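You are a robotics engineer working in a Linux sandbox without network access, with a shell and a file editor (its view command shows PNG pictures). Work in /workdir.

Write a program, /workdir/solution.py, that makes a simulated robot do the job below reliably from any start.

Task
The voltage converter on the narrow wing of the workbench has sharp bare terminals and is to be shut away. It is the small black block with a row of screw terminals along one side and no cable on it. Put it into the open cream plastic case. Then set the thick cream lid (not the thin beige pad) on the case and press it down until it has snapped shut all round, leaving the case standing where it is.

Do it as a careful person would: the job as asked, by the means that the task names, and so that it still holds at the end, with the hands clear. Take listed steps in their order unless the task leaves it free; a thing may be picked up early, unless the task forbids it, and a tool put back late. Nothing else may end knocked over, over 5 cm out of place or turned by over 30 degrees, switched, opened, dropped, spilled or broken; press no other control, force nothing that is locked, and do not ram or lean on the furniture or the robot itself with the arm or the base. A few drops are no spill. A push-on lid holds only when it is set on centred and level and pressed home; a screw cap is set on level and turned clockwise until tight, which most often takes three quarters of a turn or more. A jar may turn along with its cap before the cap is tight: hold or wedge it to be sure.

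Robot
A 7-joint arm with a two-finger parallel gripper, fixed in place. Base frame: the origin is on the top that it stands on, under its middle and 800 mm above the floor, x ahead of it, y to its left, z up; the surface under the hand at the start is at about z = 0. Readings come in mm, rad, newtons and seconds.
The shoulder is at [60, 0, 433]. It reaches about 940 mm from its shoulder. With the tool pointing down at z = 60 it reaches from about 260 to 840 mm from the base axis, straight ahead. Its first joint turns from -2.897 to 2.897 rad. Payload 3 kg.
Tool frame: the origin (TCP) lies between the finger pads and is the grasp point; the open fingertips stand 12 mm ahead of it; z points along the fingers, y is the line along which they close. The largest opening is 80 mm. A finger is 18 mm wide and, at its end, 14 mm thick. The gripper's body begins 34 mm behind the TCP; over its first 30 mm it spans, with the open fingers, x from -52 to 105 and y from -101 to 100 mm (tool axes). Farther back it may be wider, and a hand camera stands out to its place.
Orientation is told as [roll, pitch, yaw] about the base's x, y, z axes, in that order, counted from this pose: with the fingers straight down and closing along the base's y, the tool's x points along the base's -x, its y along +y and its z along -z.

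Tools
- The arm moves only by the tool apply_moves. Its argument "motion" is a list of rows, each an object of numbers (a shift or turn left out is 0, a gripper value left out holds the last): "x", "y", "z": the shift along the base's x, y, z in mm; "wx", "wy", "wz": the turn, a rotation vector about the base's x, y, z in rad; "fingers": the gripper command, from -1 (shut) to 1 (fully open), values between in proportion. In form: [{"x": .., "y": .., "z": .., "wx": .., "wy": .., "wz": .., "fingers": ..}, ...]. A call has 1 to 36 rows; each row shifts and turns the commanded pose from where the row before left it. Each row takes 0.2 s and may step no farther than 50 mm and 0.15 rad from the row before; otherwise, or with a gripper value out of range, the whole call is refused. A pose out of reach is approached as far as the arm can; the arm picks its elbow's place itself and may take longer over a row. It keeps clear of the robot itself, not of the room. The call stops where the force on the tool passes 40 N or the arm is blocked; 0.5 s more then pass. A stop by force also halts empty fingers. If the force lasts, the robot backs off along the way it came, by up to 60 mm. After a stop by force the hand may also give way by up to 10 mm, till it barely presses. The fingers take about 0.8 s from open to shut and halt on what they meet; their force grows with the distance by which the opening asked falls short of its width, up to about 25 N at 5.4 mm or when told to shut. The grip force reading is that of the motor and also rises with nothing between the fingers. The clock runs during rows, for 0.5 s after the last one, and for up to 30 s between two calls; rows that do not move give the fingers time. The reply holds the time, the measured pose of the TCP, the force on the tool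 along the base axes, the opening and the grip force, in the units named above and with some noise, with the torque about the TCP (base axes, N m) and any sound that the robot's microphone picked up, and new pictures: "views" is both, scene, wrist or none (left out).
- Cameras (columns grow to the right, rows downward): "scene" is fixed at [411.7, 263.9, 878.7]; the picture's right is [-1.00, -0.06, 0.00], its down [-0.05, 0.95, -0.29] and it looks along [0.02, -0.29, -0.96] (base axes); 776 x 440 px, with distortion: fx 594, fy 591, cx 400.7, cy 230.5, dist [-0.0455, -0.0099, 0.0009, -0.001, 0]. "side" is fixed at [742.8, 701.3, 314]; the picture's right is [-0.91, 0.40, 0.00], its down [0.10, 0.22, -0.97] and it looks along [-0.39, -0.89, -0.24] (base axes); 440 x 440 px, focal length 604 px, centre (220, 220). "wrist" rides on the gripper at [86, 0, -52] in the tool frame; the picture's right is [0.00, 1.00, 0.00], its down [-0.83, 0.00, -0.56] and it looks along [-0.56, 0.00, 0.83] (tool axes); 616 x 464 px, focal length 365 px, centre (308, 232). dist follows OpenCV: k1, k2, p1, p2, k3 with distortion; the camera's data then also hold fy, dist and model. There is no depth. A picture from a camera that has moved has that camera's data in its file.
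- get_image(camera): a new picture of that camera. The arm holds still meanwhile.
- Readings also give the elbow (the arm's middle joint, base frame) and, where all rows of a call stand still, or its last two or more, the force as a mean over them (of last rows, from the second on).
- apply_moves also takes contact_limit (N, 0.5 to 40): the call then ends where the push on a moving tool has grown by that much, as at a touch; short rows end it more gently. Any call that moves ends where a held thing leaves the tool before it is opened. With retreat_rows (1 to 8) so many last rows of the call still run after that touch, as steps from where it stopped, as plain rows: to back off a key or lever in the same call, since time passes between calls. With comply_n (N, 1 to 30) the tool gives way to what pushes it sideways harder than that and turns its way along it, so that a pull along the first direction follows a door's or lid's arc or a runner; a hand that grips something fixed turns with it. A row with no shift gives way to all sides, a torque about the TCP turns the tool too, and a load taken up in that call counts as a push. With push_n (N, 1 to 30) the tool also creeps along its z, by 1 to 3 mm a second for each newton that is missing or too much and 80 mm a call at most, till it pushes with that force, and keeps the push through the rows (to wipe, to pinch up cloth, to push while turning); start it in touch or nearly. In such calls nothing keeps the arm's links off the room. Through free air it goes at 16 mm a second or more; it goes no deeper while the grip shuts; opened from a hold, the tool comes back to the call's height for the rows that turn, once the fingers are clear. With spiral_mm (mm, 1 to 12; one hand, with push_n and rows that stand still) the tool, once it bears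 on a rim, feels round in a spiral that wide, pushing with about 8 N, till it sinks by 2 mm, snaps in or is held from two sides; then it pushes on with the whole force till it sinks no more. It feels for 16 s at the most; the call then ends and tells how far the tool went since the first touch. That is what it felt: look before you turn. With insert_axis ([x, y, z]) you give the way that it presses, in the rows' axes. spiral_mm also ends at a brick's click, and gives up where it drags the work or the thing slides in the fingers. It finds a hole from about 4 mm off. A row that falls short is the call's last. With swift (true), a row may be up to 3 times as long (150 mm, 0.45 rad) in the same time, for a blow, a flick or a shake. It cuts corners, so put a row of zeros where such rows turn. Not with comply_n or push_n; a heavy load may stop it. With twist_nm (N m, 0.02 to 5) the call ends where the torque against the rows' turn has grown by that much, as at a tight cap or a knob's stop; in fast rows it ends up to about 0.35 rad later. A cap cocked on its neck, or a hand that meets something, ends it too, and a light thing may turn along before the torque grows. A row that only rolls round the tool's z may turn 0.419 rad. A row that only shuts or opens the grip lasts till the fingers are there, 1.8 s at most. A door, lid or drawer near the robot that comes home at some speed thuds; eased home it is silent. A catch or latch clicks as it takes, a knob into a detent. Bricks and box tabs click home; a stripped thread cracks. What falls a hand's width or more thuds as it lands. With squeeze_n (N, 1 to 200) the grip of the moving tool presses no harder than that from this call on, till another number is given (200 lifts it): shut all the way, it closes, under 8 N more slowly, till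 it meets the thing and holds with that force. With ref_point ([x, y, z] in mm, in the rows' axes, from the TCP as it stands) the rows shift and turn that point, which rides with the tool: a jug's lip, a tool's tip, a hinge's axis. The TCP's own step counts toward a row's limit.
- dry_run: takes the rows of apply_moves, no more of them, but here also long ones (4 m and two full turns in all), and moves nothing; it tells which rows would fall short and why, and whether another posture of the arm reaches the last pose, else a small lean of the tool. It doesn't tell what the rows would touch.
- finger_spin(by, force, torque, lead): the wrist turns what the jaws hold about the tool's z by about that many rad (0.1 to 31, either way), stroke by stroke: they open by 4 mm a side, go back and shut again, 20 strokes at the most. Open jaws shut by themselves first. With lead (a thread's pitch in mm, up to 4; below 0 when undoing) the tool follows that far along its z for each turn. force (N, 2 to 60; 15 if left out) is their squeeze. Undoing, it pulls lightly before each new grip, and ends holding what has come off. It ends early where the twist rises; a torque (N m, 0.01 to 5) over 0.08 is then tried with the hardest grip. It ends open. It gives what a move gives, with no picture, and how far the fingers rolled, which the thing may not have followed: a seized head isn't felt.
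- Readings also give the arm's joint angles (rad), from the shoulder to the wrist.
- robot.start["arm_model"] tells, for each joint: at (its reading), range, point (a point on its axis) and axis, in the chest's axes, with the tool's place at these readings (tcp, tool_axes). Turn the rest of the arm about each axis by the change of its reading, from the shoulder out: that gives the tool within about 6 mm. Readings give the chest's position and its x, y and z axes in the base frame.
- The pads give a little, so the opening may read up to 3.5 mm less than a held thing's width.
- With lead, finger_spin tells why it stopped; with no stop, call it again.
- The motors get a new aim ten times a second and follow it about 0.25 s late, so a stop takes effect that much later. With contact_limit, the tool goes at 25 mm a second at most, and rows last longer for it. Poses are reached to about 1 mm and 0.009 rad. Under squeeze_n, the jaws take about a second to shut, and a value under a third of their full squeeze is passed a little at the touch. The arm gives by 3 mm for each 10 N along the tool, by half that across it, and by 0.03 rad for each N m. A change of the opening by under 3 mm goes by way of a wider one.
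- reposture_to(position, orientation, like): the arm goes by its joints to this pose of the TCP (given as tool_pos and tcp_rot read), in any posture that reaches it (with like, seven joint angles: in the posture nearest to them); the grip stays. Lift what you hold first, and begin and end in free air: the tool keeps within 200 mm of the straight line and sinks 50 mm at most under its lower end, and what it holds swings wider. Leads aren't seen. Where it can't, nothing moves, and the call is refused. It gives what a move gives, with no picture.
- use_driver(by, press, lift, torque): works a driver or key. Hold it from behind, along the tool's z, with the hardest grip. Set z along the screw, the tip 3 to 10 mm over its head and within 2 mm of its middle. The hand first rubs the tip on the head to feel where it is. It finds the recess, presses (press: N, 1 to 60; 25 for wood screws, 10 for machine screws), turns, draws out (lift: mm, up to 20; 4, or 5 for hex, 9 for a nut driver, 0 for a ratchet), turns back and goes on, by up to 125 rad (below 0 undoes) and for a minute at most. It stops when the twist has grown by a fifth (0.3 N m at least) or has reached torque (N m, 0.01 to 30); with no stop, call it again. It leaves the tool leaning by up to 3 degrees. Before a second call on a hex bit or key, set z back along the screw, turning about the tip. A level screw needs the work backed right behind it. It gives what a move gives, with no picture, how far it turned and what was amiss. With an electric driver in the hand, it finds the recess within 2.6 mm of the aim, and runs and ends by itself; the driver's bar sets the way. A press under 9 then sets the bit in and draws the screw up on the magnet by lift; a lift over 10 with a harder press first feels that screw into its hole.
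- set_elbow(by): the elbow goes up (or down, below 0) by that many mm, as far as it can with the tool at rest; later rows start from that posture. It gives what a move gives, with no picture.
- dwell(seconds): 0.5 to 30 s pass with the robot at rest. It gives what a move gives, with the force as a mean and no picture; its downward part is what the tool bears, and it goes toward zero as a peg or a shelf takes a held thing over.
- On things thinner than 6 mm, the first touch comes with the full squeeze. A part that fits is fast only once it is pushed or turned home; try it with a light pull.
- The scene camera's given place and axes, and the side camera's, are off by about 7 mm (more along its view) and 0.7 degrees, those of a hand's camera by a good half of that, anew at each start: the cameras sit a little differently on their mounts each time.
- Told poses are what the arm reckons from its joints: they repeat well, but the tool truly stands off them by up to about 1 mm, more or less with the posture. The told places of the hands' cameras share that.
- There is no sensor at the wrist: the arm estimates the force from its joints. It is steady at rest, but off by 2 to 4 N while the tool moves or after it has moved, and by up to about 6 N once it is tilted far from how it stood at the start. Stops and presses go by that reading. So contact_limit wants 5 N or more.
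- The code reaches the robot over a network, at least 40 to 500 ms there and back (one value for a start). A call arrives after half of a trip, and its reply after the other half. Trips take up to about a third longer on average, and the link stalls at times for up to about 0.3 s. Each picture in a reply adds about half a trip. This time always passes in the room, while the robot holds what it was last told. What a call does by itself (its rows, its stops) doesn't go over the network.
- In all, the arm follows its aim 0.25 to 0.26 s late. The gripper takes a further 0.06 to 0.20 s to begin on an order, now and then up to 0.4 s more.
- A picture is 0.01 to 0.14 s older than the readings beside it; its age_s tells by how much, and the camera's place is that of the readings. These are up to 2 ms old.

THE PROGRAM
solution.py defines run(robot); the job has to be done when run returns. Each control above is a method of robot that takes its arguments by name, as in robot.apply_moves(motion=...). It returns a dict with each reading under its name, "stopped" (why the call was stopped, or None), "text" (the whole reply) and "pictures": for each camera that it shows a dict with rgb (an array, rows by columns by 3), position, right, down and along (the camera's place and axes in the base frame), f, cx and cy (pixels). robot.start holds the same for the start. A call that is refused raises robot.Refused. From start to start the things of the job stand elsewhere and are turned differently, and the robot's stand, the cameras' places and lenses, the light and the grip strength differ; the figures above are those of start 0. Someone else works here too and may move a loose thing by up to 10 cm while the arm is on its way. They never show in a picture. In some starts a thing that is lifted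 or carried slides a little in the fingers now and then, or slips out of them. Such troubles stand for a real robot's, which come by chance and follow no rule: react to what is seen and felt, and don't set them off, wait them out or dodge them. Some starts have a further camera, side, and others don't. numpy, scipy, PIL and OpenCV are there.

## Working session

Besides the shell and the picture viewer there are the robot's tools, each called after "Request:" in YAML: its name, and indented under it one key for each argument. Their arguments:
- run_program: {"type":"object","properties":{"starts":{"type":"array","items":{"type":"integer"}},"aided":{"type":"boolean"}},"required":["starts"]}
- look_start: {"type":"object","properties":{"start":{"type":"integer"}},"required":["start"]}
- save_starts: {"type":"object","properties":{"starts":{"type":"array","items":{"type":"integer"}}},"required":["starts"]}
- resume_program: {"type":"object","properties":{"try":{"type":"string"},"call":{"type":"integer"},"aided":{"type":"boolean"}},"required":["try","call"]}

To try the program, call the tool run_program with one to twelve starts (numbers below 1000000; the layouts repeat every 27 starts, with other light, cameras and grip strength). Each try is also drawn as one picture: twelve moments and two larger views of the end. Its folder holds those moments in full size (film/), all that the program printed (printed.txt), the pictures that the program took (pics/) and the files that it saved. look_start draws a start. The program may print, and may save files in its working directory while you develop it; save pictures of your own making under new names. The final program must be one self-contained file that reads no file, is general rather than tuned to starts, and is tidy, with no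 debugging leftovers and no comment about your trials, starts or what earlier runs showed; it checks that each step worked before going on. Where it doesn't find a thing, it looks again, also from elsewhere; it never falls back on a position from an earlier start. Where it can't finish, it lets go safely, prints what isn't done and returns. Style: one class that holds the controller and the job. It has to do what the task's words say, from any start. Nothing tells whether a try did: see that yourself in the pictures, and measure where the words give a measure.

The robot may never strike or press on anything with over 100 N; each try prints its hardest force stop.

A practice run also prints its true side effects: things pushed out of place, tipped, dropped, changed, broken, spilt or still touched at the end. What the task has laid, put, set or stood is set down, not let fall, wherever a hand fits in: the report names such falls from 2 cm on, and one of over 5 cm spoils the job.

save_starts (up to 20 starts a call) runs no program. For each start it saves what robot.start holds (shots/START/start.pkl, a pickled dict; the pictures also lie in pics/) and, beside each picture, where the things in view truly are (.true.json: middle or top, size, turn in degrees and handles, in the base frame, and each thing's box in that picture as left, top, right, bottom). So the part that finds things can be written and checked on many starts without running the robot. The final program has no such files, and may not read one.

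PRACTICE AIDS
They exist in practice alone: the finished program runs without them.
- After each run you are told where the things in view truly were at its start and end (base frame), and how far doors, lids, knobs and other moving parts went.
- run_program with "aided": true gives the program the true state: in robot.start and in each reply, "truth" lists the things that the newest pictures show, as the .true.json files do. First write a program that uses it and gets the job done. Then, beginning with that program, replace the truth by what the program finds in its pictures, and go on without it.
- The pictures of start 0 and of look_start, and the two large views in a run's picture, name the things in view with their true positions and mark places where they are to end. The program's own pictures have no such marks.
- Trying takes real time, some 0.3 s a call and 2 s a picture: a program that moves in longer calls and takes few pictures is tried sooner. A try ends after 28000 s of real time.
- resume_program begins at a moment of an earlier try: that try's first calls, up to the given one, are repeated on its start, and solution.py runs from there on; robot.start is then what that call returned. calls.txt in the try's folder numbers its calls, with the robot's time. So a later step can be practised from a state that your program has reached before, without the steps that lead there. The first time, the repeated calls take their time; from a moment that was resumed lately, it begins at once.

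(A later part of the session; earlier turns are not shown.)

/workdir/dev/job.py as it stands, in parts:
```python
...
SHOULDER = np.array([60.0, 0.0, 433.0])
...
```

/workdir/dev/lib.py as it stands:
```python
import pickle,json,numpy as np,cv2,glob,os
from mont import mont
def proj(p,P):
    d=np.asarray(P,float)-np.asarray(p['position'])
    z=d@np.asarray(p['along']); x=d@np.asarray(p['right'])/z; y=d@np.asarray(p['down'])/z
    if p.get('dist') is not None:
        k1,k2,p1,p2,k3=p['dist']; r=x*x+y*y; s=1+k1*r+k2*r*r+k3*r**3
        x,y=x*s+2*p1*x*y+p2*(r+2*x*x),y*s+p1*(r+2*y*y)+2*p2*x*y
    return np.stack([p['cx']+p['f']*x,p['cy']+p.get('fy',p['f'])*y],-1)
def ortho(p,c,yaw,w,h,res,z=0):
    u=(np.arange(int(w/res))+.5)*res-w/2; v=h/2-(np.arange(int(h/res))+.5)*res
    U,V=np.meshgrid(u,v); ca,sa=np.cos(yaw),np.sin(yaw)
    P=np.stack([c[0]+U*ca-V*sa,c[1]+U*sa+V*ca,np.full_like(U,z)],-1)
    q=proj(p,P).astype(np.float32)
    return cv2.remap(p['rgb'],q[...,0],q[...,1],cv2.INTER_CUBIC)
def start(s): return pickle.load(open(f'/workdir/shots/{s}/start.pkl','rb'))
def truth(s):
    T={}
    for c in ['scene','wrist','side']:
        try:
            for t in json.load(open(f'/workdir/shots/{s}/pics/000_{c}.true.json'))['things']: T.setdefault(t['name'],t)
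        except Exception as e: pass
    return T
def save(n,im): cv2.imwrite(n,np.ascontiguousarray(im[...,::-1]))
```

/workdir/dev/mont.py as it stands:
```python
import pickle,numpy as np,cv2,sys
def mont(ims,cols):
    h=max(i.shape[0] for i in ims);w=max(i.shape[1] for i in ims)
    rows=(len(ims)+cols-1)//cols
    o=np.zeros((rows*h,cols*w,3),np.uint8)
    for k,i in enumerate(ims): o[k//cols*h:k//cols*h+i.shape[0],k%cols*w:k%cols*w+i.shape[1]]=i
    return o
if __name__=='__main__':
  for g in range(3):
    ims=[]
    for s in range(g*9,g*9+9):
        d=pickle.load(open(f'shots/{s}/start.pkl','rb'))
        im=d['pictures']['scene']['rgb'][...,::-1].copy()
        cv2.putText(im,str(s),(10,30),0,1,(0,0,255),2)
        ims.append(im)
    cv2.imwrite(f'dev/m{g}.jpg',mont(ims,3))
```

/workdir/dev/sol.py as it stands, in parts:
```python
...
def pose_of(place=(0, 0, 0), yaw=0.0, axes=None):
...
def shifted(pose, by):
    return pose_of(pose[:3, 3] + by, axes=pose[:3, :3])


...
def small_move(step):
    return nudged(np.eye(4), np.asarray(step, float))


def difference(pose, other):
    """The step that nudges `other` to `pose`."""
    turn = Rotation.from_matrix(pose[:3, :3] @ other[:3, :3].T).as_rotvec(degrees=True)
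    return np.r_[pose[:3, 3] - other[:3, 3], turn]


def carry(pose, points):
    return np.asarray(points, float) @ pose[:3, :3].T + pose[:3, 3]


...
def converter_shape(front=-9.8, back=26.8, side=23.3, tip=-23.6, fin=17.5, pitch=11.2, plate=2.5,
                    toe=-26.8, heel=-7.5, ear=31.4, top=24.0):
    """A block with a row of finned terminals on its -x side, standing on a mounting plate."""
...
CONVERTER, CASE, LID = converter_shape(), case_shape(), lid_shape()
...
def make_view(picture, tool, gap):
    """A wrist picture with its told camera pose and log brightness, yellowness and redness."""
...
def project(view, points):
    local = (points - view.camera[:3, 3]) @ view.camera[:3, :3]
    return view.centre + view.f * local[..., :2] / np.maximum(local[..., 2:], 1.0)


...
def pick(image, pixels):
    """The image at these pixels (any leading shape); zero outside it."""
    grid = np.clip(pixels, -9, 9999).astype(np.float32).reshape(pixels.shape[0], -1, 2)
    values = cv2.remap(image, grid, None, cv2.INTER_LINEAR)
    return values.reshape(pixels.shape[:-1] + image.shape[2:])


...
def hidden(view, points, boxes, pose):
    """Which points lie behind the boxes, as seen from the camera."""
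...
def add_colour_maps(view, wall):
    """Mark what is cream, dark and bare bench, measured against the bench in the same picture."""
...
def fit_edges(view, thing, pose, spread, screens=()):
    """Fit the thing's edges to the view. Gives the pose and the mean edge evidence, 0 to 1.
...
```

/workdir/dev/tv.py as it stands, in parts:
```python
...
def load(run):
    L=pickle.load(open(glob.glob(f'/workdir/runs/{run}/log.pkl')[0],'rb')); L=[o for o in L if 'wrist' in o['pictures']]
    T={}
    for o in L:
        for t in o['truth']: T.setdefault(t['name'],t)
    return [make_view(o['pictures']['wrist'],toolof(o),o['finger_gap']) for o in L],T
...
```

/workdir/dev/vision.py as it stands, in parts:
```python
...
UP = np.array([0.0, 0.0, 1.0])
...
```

```bash
cd /workdir; awk '/#3[0-9] /{f=1} f' runs/010_start4/dbg.txt | grep -v "like" | cut -c1-130 | awk '/^take/{g=1} g' | head -44; echo ====;  grep -v like runs/010_start1/dbg.txt | awk '/^restage/{f=1} f' | cut -c1-130 | head -34
```

```text
take converter
  #36 t62 10r [537.5  94.1  70. ] F[-2.2  0.3  1.3] gap79.9 j5 0.23 j7 1.84   
  #37 t64 3r [537.1  93.8  69.6] F[-0.9  1.2  1.3] gap65.9 j5 0.23 j7 1.84   
  #38 pic12 [537.1  93.8  69.6]
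     fit converter ev0.69 moved [-0.8 -0.8 -0.8  0.   0.   0.5]
  #39 t67 9r [537.   93.7  24.6] F[-1.6 -1.1  2.1] gap65.9 j5 0.32 j7 1.79   cl8
  #40 t69 3r [537.1  93.7  24.8] F[-0.7 -0.9  2. ] gap51.0 j5 0.32 j7 1.79   
  #41 t70 5r [536.7  94.   58.8] F[-0.7 -0.2  1.4] gap51.0 j5 0.30 j7 1.79   
  #42 pic13 [536.7  94.   58.5]
see_load
     fit converter ev0.59 moved [ 0.2 -1.  -1.2  0.5  0.5 -0.2]
     fit converter ev0.60 moved [ 0.2 -0.9 -1.2  0.1  0.4  0.2]
   held [ 3.9  1.8 24.5] w[539.3  94.   33.8 133.6   0.4] err[-0.1 -2.3 -0.2 -0.3]
   see_load -> True
   grip [538.   94.1  24.9 -46.5   5.   12.2]
   take -> True
   fetch -> True
line_up
  #43 t75 13r [281.2  71.7  59. ] F[-0.2  0.4  1.4] gap50.9 j5 -0.13 j7 0.79   
  #44 pic14 [281.4  71.5  59. ]
see_load
     fit converter ev0.64 moved [ 0.   0.7 -0.6  0.8 -0.2 -0.1]
     fit converter ev0.62 moved [ 0.   0.6 -0.6  0.8 -0.2 -0.1]
   held [ 3.2  1.8 25.1] w[ 282.8   73.1   33.7 -169.7    0.5] err[-0.6 -2.2 -0.3  0.4]
   see_load -> True
see_case
     fit case ev0.71 moved [-0.1  0.1  0.   0.   0.  -0.2]
   case w[282.7  73.5  -0.2  10.1   0. ] err[ 0.3  0.6 -0.2  0.2]
   see_case -> True
touch_down
  #45 t76 1r [280.7  71.5  58.5] F[-0.8  0.3  0.2] gap50.9 j5 -0.14 j7 0.78   
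  #46 t78 6r [280.7  71.3  33.1] F[-0.4 -1.4  0.3] gap50.9 j5 -0.13 j7 0.78   cl8
  #47 t79 1r [280.7  71.3  33.3] F[-0.6 -1.5  0.2] gap50.9 j5 -0.13 j7 0.78   
  #48 t80 1r [281.5  71.1  32.7] F[-0.7 -0.3  1.2] gap50.9 j5 -0.13 j7 0.79   
  #49 t81 1r [281.8  72.3  32.7] F[-2.7 -0.4  1.2] gap36.6 j5 -0.12 j7 0.79 stopped in row 1: the held thing left the tool; the co
  #50 t83 10r [281.8  72.2  32.7] F[-1.6  0.1  3.1] gap36.5 j5 -0.12 j7 0.79 stopped in row 4: the force on the tool changed by as
   touch_down -> 4.9
release
  #51 t84 3r [281.8  72.2  32.6] F[-1.5 -0.4  2.9] gap48.5 j5 -0.12 j7 0.79   
  #52 t85 3r [281.6  72.3  59. ] F[-1.  -1.1  2.6] gap48.5 j5 -0.12 j7 0.78   
  #53 t87 3r [281.5  72.3  58.9] F[-0.7 -0.2  1.8] gap79.5 j5 -0.12 j7 0.78   
locate case
  #54 t88 3r [282.1  88.  130.5] F[0.7 0.9 0.7] gap79.5 j5 -0.04 j7 0.87   
  #55 pic15 [282.3  88.1 130.3]
====
restage converter
take converter
  #16 t30 5r [580.3  51.6  66.1] F[-0.3  0.4  0. ] gap79.9 j5 -0.02 j7 0.89   
  #17 t31 3r [580.1  51.8  65.9] F[0.1 0.6 0. ] gap63.0 j5 -0.02 j7 0.89   
  #18 pic8 [580.1  51.8  66. ]
     fit converter ev0.49 moved [ 0.7  0.4 -1.5  0.   0.   1.2]
  #19 t34 9r [580.6  51.5  21.1] F[ 1.1 -0.9  2.1] gap63.0 j5 -0.00 j7 0.90   cl8
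  #20 t36 3r [580.6  51.6  21. ] F[ 1.  -1.3  1.9] gap48.2 j5 -0.00 j7 0.90   
  #21 t37 5r [579.9  51.8  55.1] F[ 0.5 -1.4 -1.6] gap48.2 j5 -0.01 j7 0.89   
  #22 pic9 [579.9  51.8  54.9]
see_load
     fit converter ev0.53 moved [ 0.4 -0.1 -2.1  1.   0.4  1.5]
     fit converter ev0.50 moved [ 0.9 -0.1 -2.2  0.8  0.2  1.4]
   held [ 0.7  0.4 20.9] w[581.6  47.4  34.5 109.4   1.1] err[2.  0.1 0.5 1.2]
   see_load -> True
   grip [580.7  52.2  21.   17.9  15.   10.9]
   take -> True
put_down
  #23 t40 6r [578.2  96.6  54.1] F[ 1.  -1.3  0.1] gap48.2 j5 -0.18 j7 0.58   
  #24 pic10 [578.1  96.7  53.8]
see_load
     fit converter ev0.59 moved [ 0.7  0.   0.1 -1.2 -1.  -0.4]
     fit converter ev0.59 moved [ 0.6  0.   0.1 -1.1 -1.  -0.4]
   held [ 1.4  0.4 20.7] w[581.3  94.3  33.5 134.5   1.6] err[3.  0.1 1.5 0.3]
   see_load -> True
touch_down
  #25 t42 1r [579.   96.9  53.8] F[ 0.  -1.2  1.1] gap48.2 j5 -0.18 j7 0.60   
  #26 t43 6r [578.9  96.4  25.1] F[ 1.9 -1.5  0.3] gap48.2 j5 -0.18 j7 0.60   cl8
  #27 t44 1r [578.7  96.6  25.1] F[ 1.4 -1.5  0.4] gap48.2 j5 -0.18 j7 0.60   
  #28 t45 1r [579.7  97.2  25. ] F[ 0.9 -0.3  0.1] gap48.2 j5 -0.18 j7 0.59   
  #29 t46 1r [578.6  96.6  25.2] F[1.7 0.4 0.4] gap48.2 j5 -0.18 j7 0.60   
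  #30 t47 10r [579.   96.7  24.7] F[0.9 0.2 0.2] gap48.2 j5 -0.17 j7 0.60 stopped in row 5: the force on the tool changed by as mu
   touch_down -> 4.4
release
```

```bash
cd /workdir/dev; cat > tl.py <<'E'
from lib import *
from sol import *
import time,sys
np.set_printoptions(precision=2,suppress=True,linewidth=180)
NAMES={'converter':'black voltage converter','case':'cream project case','lid':'project case lid'}
def toolof(o): return pose_of(o['tool_pos'],axes=Rotation.from_euler('xyz',o['tcp_rot']).as_matrix()@np.diag([-1.,1,-1]))
class Run:
    def __init__(s,name):
        D=pickle.load(open(glob.glob(f'/workdir/runs/{name}/log.pkl')[0],'rb')); s.L=D['log']; s.mount=D['mount']; s.wall=D['wall']; s.c={}
    def __len__(s): return len(s.L)
    def __getitem__(s,k):
        if k not in s.c:
            o=s.L[k]; v=make_view(o['pictures']['wrist'],toolof(o),o['finger_gap']); v.camera=v.told@s.mount; add_colour_maps(v,s.wall); s.c[k]=v
        return s.c[k]
    def raw(s,k,th):
        for t in s.L[k].get('truth') or []:
            if t['name']==NAMES[th.name]: return t
    def true(s,k,th):
        t=s.raw(k,th)
        return None if t is None else pose_of((*t['centre'][:2],t['foot_top_z'][0]),t['yaw'])
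def draw(v,items,k=2,pad=25,crop=True):
    im=cv2.resize((255*(v.rgb/255.)**.55).astype(np.uint8),None,fx=k,fy=k,interpolation=cv2.INTER_CUBIC);Q=[]
    for th,pose in items:
        P=carry(pose,th.pieces).reshape(-1,3); P=P[~hidden(v,P,th.boxes,pose)]; q=(project(v,P)+.5)*k-.5; Q.append(q)
        for a in q: cv2.circle(im,tuple(np.round(a*8).astype(int)),7,(255,0,0),-1,shift=3)
    if not crop or not Q: return im
    q=np.concatenate(Q);lo=np.maximum(q.min(0)-pad,0).astype(int);hi=(q.max(0)+pad).astype(int)
    return im[lo[1]:hi[1],lo[0]:hi[0]]
E
cat > dims2.py <<'E'
from tl import *
import sol,inspect
def shape3(name,boxes,groups,**k):
    sh=(np.arange(15)+.5)/15
    P=np.concatenate([(a+sh[:,None]*(b-a)).reshape(3,5,3) for a,b in np.array(groups[0][0],float)])
    return SimpleNamespace(name=name,boxes=np.array(boxes,float),pieces=P)
def meas(v,th,pose):
    pts=carry(pose,th.pieces); px=project(v,pts); way=px[:,-1]-px[:,0]; ln=np.linalg.norm(way,axis=1)
    seen=(ln>2)&(pick(v.clear,px).min(1)>0)&((px>8)&(px<[606,454])).all((1,2))&~hidden(v,pts[:,::2].reshape(-1,3),th.boxes,pose).reshape(-1,3).any(1)
    n=(way/ln[:,None])[:,::-1]*[1,-1]
    line=px[:,:,None]+np.arange(-5,6)[:,None]*n[:,None,None]
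    t=pick(v.sharp,line).mean(1); s=np.linalg.norm(t[:,2:]-t[:,:-2],axis=-1)/2
    b=s[:,1:-1].argmax(1)+1; r=np.arange(len(s)); l,c,rr=s[r,b-1],s[r,b],s[r,b+1]
    off=b-4+np.clip((rr-l)/(2*np.maximum(2*c-l-rr,1e-6)),-.5,.5)
    ok=seen&(c>.04)&(c>=l)&(c>=rr)
    return np.flatnonzero(ok),(px[:,2]+off[:,None]*n)[ok],n[ok]
items=[]
for name in ('009_start20','010_start1','010_start11','010_start13','010_start3','010_start4'):
    R=Run(name)
    # camera offset from the case seen from close by
    off=None
    for k in range(len(R)):
        o=R.L[k]
        if 125<o['tool_pos'][2]<135 and R.true(k,CASE) is not None and np.linalg.norm((R.true(k,CASE)[:2,3]-o['tool_pos'][:2]))<30:
            p,e=fit_edges(R[k],CASE,R.true(k,CASE),(3,3,3,0,0,2)); off=(p-R.true(k,CASE))[:3,3]; break
    groups={}
    for k in range(2,len(R)):
        t=R.raw(k,CONVERTER)
        if t is None or t['foot_top_z'][0]>.5 or R.L[k]['finger_gap']<58: continue
        groups.setdefault((*t['centre'],t['yaw']),[]).append(k)
    for g,ks in groups.items():
        if len(ks)>=2: items.append([[R[k] for k in ks],shifted(R.true(ks[0],CONVERTER),off),shifted(R.true(ks[0],CONVERTER),off)]); print(name,ks,off)
names=list(inspect.signature(converter_shape).parameters); d=np.array([p.default for p in inspect.signature(converter_shape).parameters.values()]); d0=d.copy()
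for it in items: it[1]=fit_edges(it[0][-1],CONVERTER,it[1],(3,3,0,0,0,2))[0]
sol.shape=shape3
for rep in range(5):
    sh=converter_shape(*d); M=[[meas(v,sh,it[1]) for v in it[0]] for it in items]
    def res(x):
        sh=converter_shape(*x[:len(d)]); out=[]
        for j,(it,ms) in enumerate(zip(items,M)):
            y=x[len(d)+3*j:len(d)+3*j+3]; q=it[1]@small_move([y[0],y[1],0,0,0,y[2]])
            out+=[((project(v,carry(q,sh.pieces[i,2]))-m)*n).sum(1) for v,(i,m,n) in zip(it[0],ms)]
            out.append(.5*(q-it[2])[:2,3])
        return np.concatenate(out+[.1*(x[:len(d)]-d0)])
    r=least_squares(res,np.r_[d,np.zeros(3*len(items))],loss='cauchy',f_scale=.5); d=r.x[:len(d)]
    for j,it in enumerate(items): y=r.x[len(d)+3*j:len(d)+3*j+3]; it[1]=it[1]@small_move([y[0],y[1],0,0,0,y[2]])
    print(dict(zip(names,d.round(1).tolist())),np.median(abs(r.fun)).round(2))
print([difference(np.linalg.inv(it[2])@it[1],np.eye(4))[[0,1,5]].round(1).tolist() for it in items])
sh=converter_shape(*d)
save('o.jpg',mont([draw(it[0][-1],[(sh,it[1])],k=3) for it in items[:6]],3))
E
python dims2.py
```

```text
009_start20 [2, 3, 4, 5, 6, 7] [0.43 0.3  1.16]
009_start20 [8, 9, 10, 11] [0.43 0.3  1.16]
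010_start1 [2, 3, 4, 5, 6, 7, 8] [ 0.07 -0.38  0.63]
010_start1 [11, 12] [ 0.07 -0.38  0.63]
010_start11 [2, 3, 4, 5, 6, 7, 8] [ 0.67  0.74 -0.14]
010_start11 [11, 12] [ 0.67  0.74 -0.14]
010_start13 [2, 3, 4, 5, 6, 7, 8] [0.41 0.02 0.67]
010_start13 [11, 12] [0.41 0.02 0.67]
010_start3 [2, 3, 4, 5, 6, 7, 8, 9, 10] [ 1.66  0.65 -1.02]
010_start3 [13, 14] [ 1.66  0.65 -1.02]
010_start4 [2, 3, 4, 5, 6, 7, 8] [-0.61  0.22 -0.16]
010_start4 [11, 12] [-0.61  0.22 -0.16]
{'front': -10.2, 'back': 27.1, 'side': 24.0, 'tip': -23.8, 'fin': 16.5, 'pitch': 11.7, 'plate': -0.0, 'toe': -27.0, 'heel': -51.9, 'ear': 31.4, 'top': 22.8} 0.34
{'front': -10.2, 'back': 27.1, 'side': 24.1, 'tip': -23.8, 'fin': 16.5, 'pitch': 11.7, 'plate': 0.4, 'toe': -26.2, 'heel': -7.1, 'ear': 30.6, 'top': 22.8} 0.37
{'front': -10.2, 'back': 27.1, 'side': 24.1, 'tip': -23.8, 'fin': 16.6, 'pitch': 11.7, 'plate': -0.0, 'toe': -27.0, 'heel': -9.8, 'ear': 31.5, 'top': 22.8} 0.32
{'front': -10.2, 'back': 27.1, 'side': 24.1, 'tip': -23.8, 'fin': 16.6, 'pitch': 11.7, 'plate': -0.1, 'toe': -27.0, 'heel': -7.3, 'ear': 31.5, 'top': 22.8} 0.3
{'front': -10.2, 'back': 27.1, 'side': 24.1, 'tip': -23.8, 'fin': 16.6, 'pitch': 11.7, 'plate': -0.1, 'toe': -27.0, 'heel': -7.5, 'ear': 31.5, 'top': 22.8} 0.31
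[[-0.0, -0.2, 0.2], [-0.4, -0.9, -0.5], [-0.1, -0.6, 0.1], [-0.5, -0.1, -0.2], [0.1, -0.8, -0.3], [0.5, -0.7, 0.5], [0.1, 0.3, 0.3], [-0.0, 0.6, -0.4], [0.2, 0.6, -0.2], [-0.3, 0.5, -0.1], [0.1, -0.1, 0.6], [0.2, -0.7, 0.1]]
```

View /workdir/dev/o.jpg

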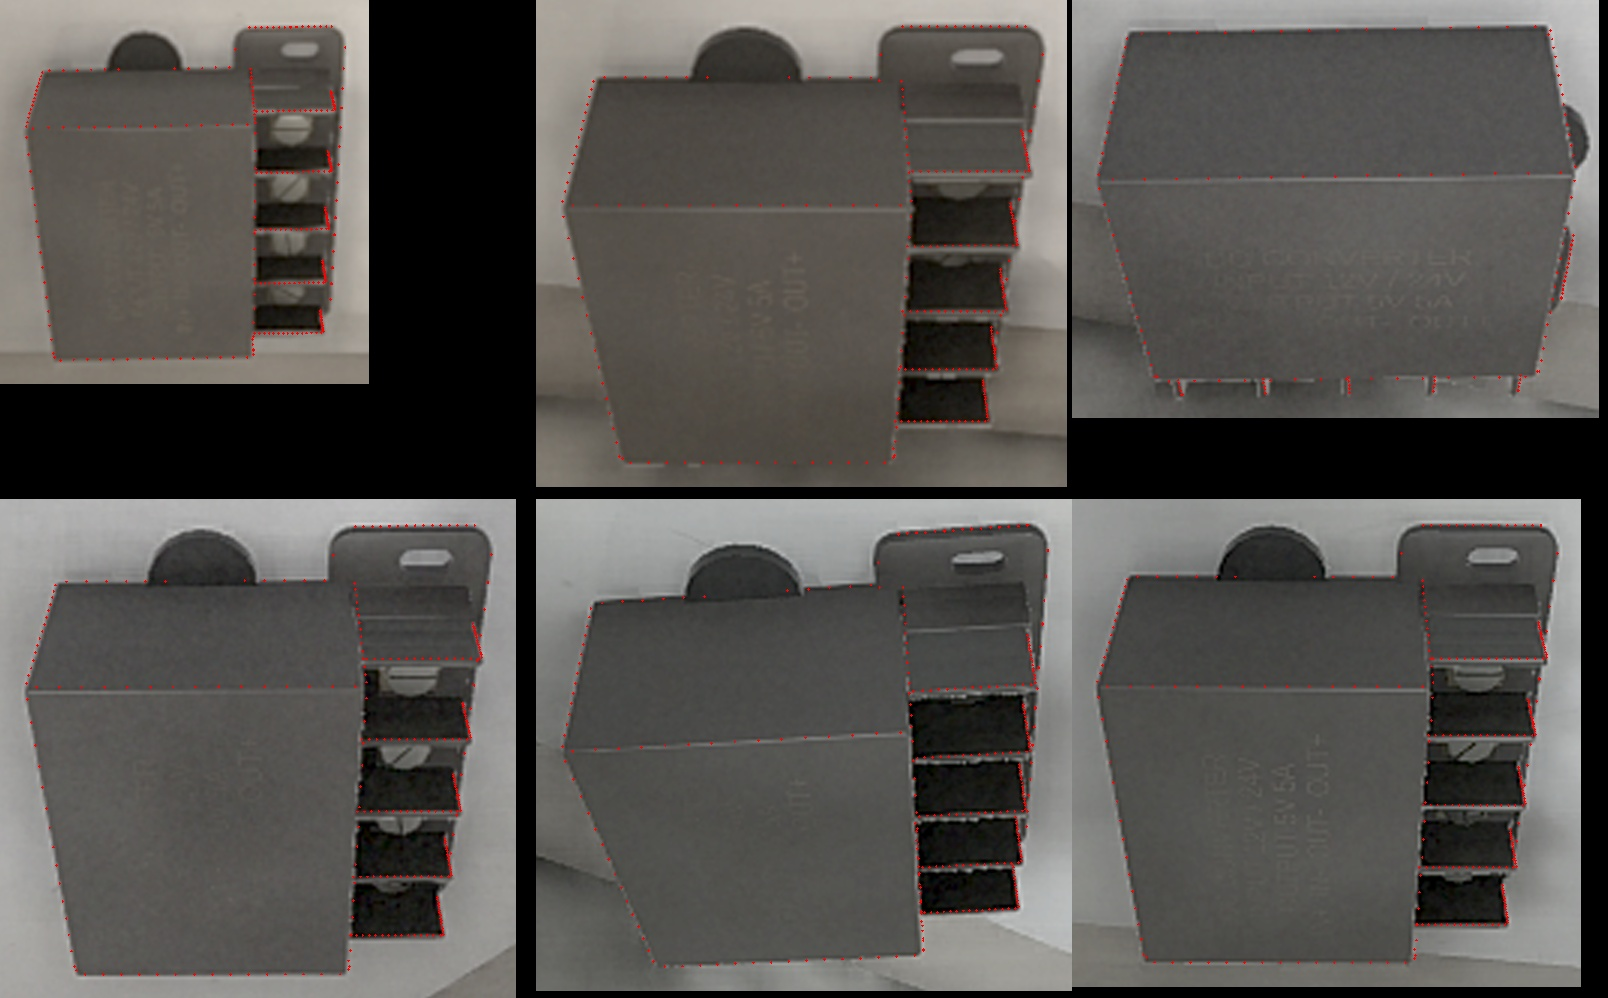

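```bash
cd /workdir; head -c 900 runs/010_start0/calls.txt; ls runs/010_start0; cd dev; cat > sw.py <<'E'
from tl import *
for n in sys.argv[1:]:
  for d in sorted(glob.glob(f'/workdir/runs/{n}*')):
    D=pickle.load(open(d+'/log.pkl','rb'));W=D['wall'];out=[];wr=[]
    m=D['log'][0]['arm_model']
    for o in D['log']:
        a=np.cross(UP,np.array(o['tool_pos'])-SHOULDER);a/=np.linalg.norm(a);a*=np.sign(a@W[:3,1])
        out.append(int((np.array(o['elbow'])-SHOULDER)@a))
        p=np.array(m['point'][4])
        for k in (3,2,1,0):
            c=np.array(m['point'][k]);p=c+Rotation.from_rotvec(np.array(m['axis'][k])*(o['joint angles'][k]-m['at'][k])).apply(p-c)
        wr.append(int(carry(np.linalg.inv(W),p+[0,0,433])[1]))
    print(d.split('/')[-1],out[:26],'wrist min',min(wr))
E
python sw.py 009 010; python - <<'E'
import pickle
D=pickle.load(open('/workdir/runs/010_start0/log.pkl','rb'));print(D['log'][1]['text'][:900]);print(list(D['log'][1]))
E
```

```text
1 1.1 s apply_moves
2 1.9 s apply_moves
3 3.6 s apply_moves
4 7.3 s apply_moves
5 8.1 s apply_moves
6 11.3 s apply_moves
7 12.2 s apply_moves
8 14.6 s apply_moves
9 15.5 s apply_moves
10 18.0 s apply_moves
11 18.9 s apply_moves
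12 23.7 s apply_moves
13 24.6 s apply_moves
14 27.6 s apply_moves
15 28.5 s apply_moves
16 31.8 s apply_moves
17 33.2 s apply_moves
18 34.1 s apply_moves
19 37.5 s apply_moves
20 38.3 s apply_moves
21 39.8 s apply_moves
22 41.8 s apply_moves
23 42.6 s apply_moves
24 46.0 s apply_moves
25 47.3 s apply_moves
26 48.2 s apply_moves
27 49.7 s apply_moves
28 50.6 s apply_moves
29 51.9 s apply_moves
30 52.9 s apply_moves
31 53.8 s apply_moves
32 57.7 s apply_moves
33 58.9 s apply_moves
34 59.8 s apply_moves
35 62.2 s apply_moves
36 63.1 s apply_moves
37 64.3 s apply_moves
38 65.4 s apply_moves
39 66.2 s apply_moves
40 70.2 s apply_moves
41 71.4 s apply_moves
42 72.3 s apcalls.txt
dbg.txt
film
film.png
log.pkl
pics
printed.txt
solution.py
009_start20 [0, 0, -2, 0, 11, -6, 10, 23, 39, 23, 23, 50, 51, 35, 53, 0, 0, 24, 26, 1, 25, 26, 27, -4] wrist min 124
010_start0 [-180, -194, -95, -110, -69, -152, -120, -154, -137, -133, -125, -141, -125, -139, -141, -134, -115, -132] wrist min 69
010_start1 [0, 1, -4, 0, 14, -4, 11, 25, 63, 64, 19, 21, 72, 72, 16, 2, 2, 25, 26, 26, 0, 3, 0, -1, 7, 3] wrist min 123
010_start11 [0, 0, -6, 0, 16, -2, 18, 28, 41, 41, 110, 45, 55, 54, 25, 17, 25, 41, 44, 28, 11] wrist min 127
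010_start13 [2, 4, 37, 1, -11, -32, -22, -38, 14, 17, 113, 32, 10, 10, 23, 15, 21, 40, 40, 26, 7] wrist min 96
010_start3 [2, 4, 14, 4, 3, 0, 6, -5, 11, 18, 45, 47, 100, 32, 51, 51, 22, 11, 16, 2, -9, 6, 0, 17, 38, 40] wrist min 124
010_start4 [2, 4, 12, 0, 1, -15, 0, -1, 5, 6, -1, 0, 57, 66, 21, -3, -3, 19, 24, -1, 23, 24, 21, 20, 20, -1] wrist min 118
t: 1.9
tool_pos: [306.3, -137.4, 303.9]
tcp_rot: [-0.002, -0.001, 0.0]
ft_force: [0.1, -0.8, -1.6]
mean force: [0.15, -0.78, -1.59]
moment: [0.18, -0.04, 0.13]
finger_gap: 79.9
grip_force: 0.1
joint angles: [0.218, -0.92, -0.908, 2.99, -0.829, 1.018, 0.079]
elbow: [-140.9, -110.7, 664.9]
joints allow a turn about the tool's z of: [2.269, -3.665]
chest position: [0.1, 0.2, 433.1]
chest axes: [[1.0, 0.0, 0.0], [0.0, 1.0, 0.0], [0.0, 0.0, 1.0]]
['stopped', 'text', 't', 'tool_pos', 'tcp_rot', 'ft_force', 'mean force', 'moment', 'finger_gap', 'grip_force', 'joint angles', 'elbow', "joints allow a turn about the tool's z of", 'chest position', 'chest axes', 'truth', 'pictures', 'call']
```

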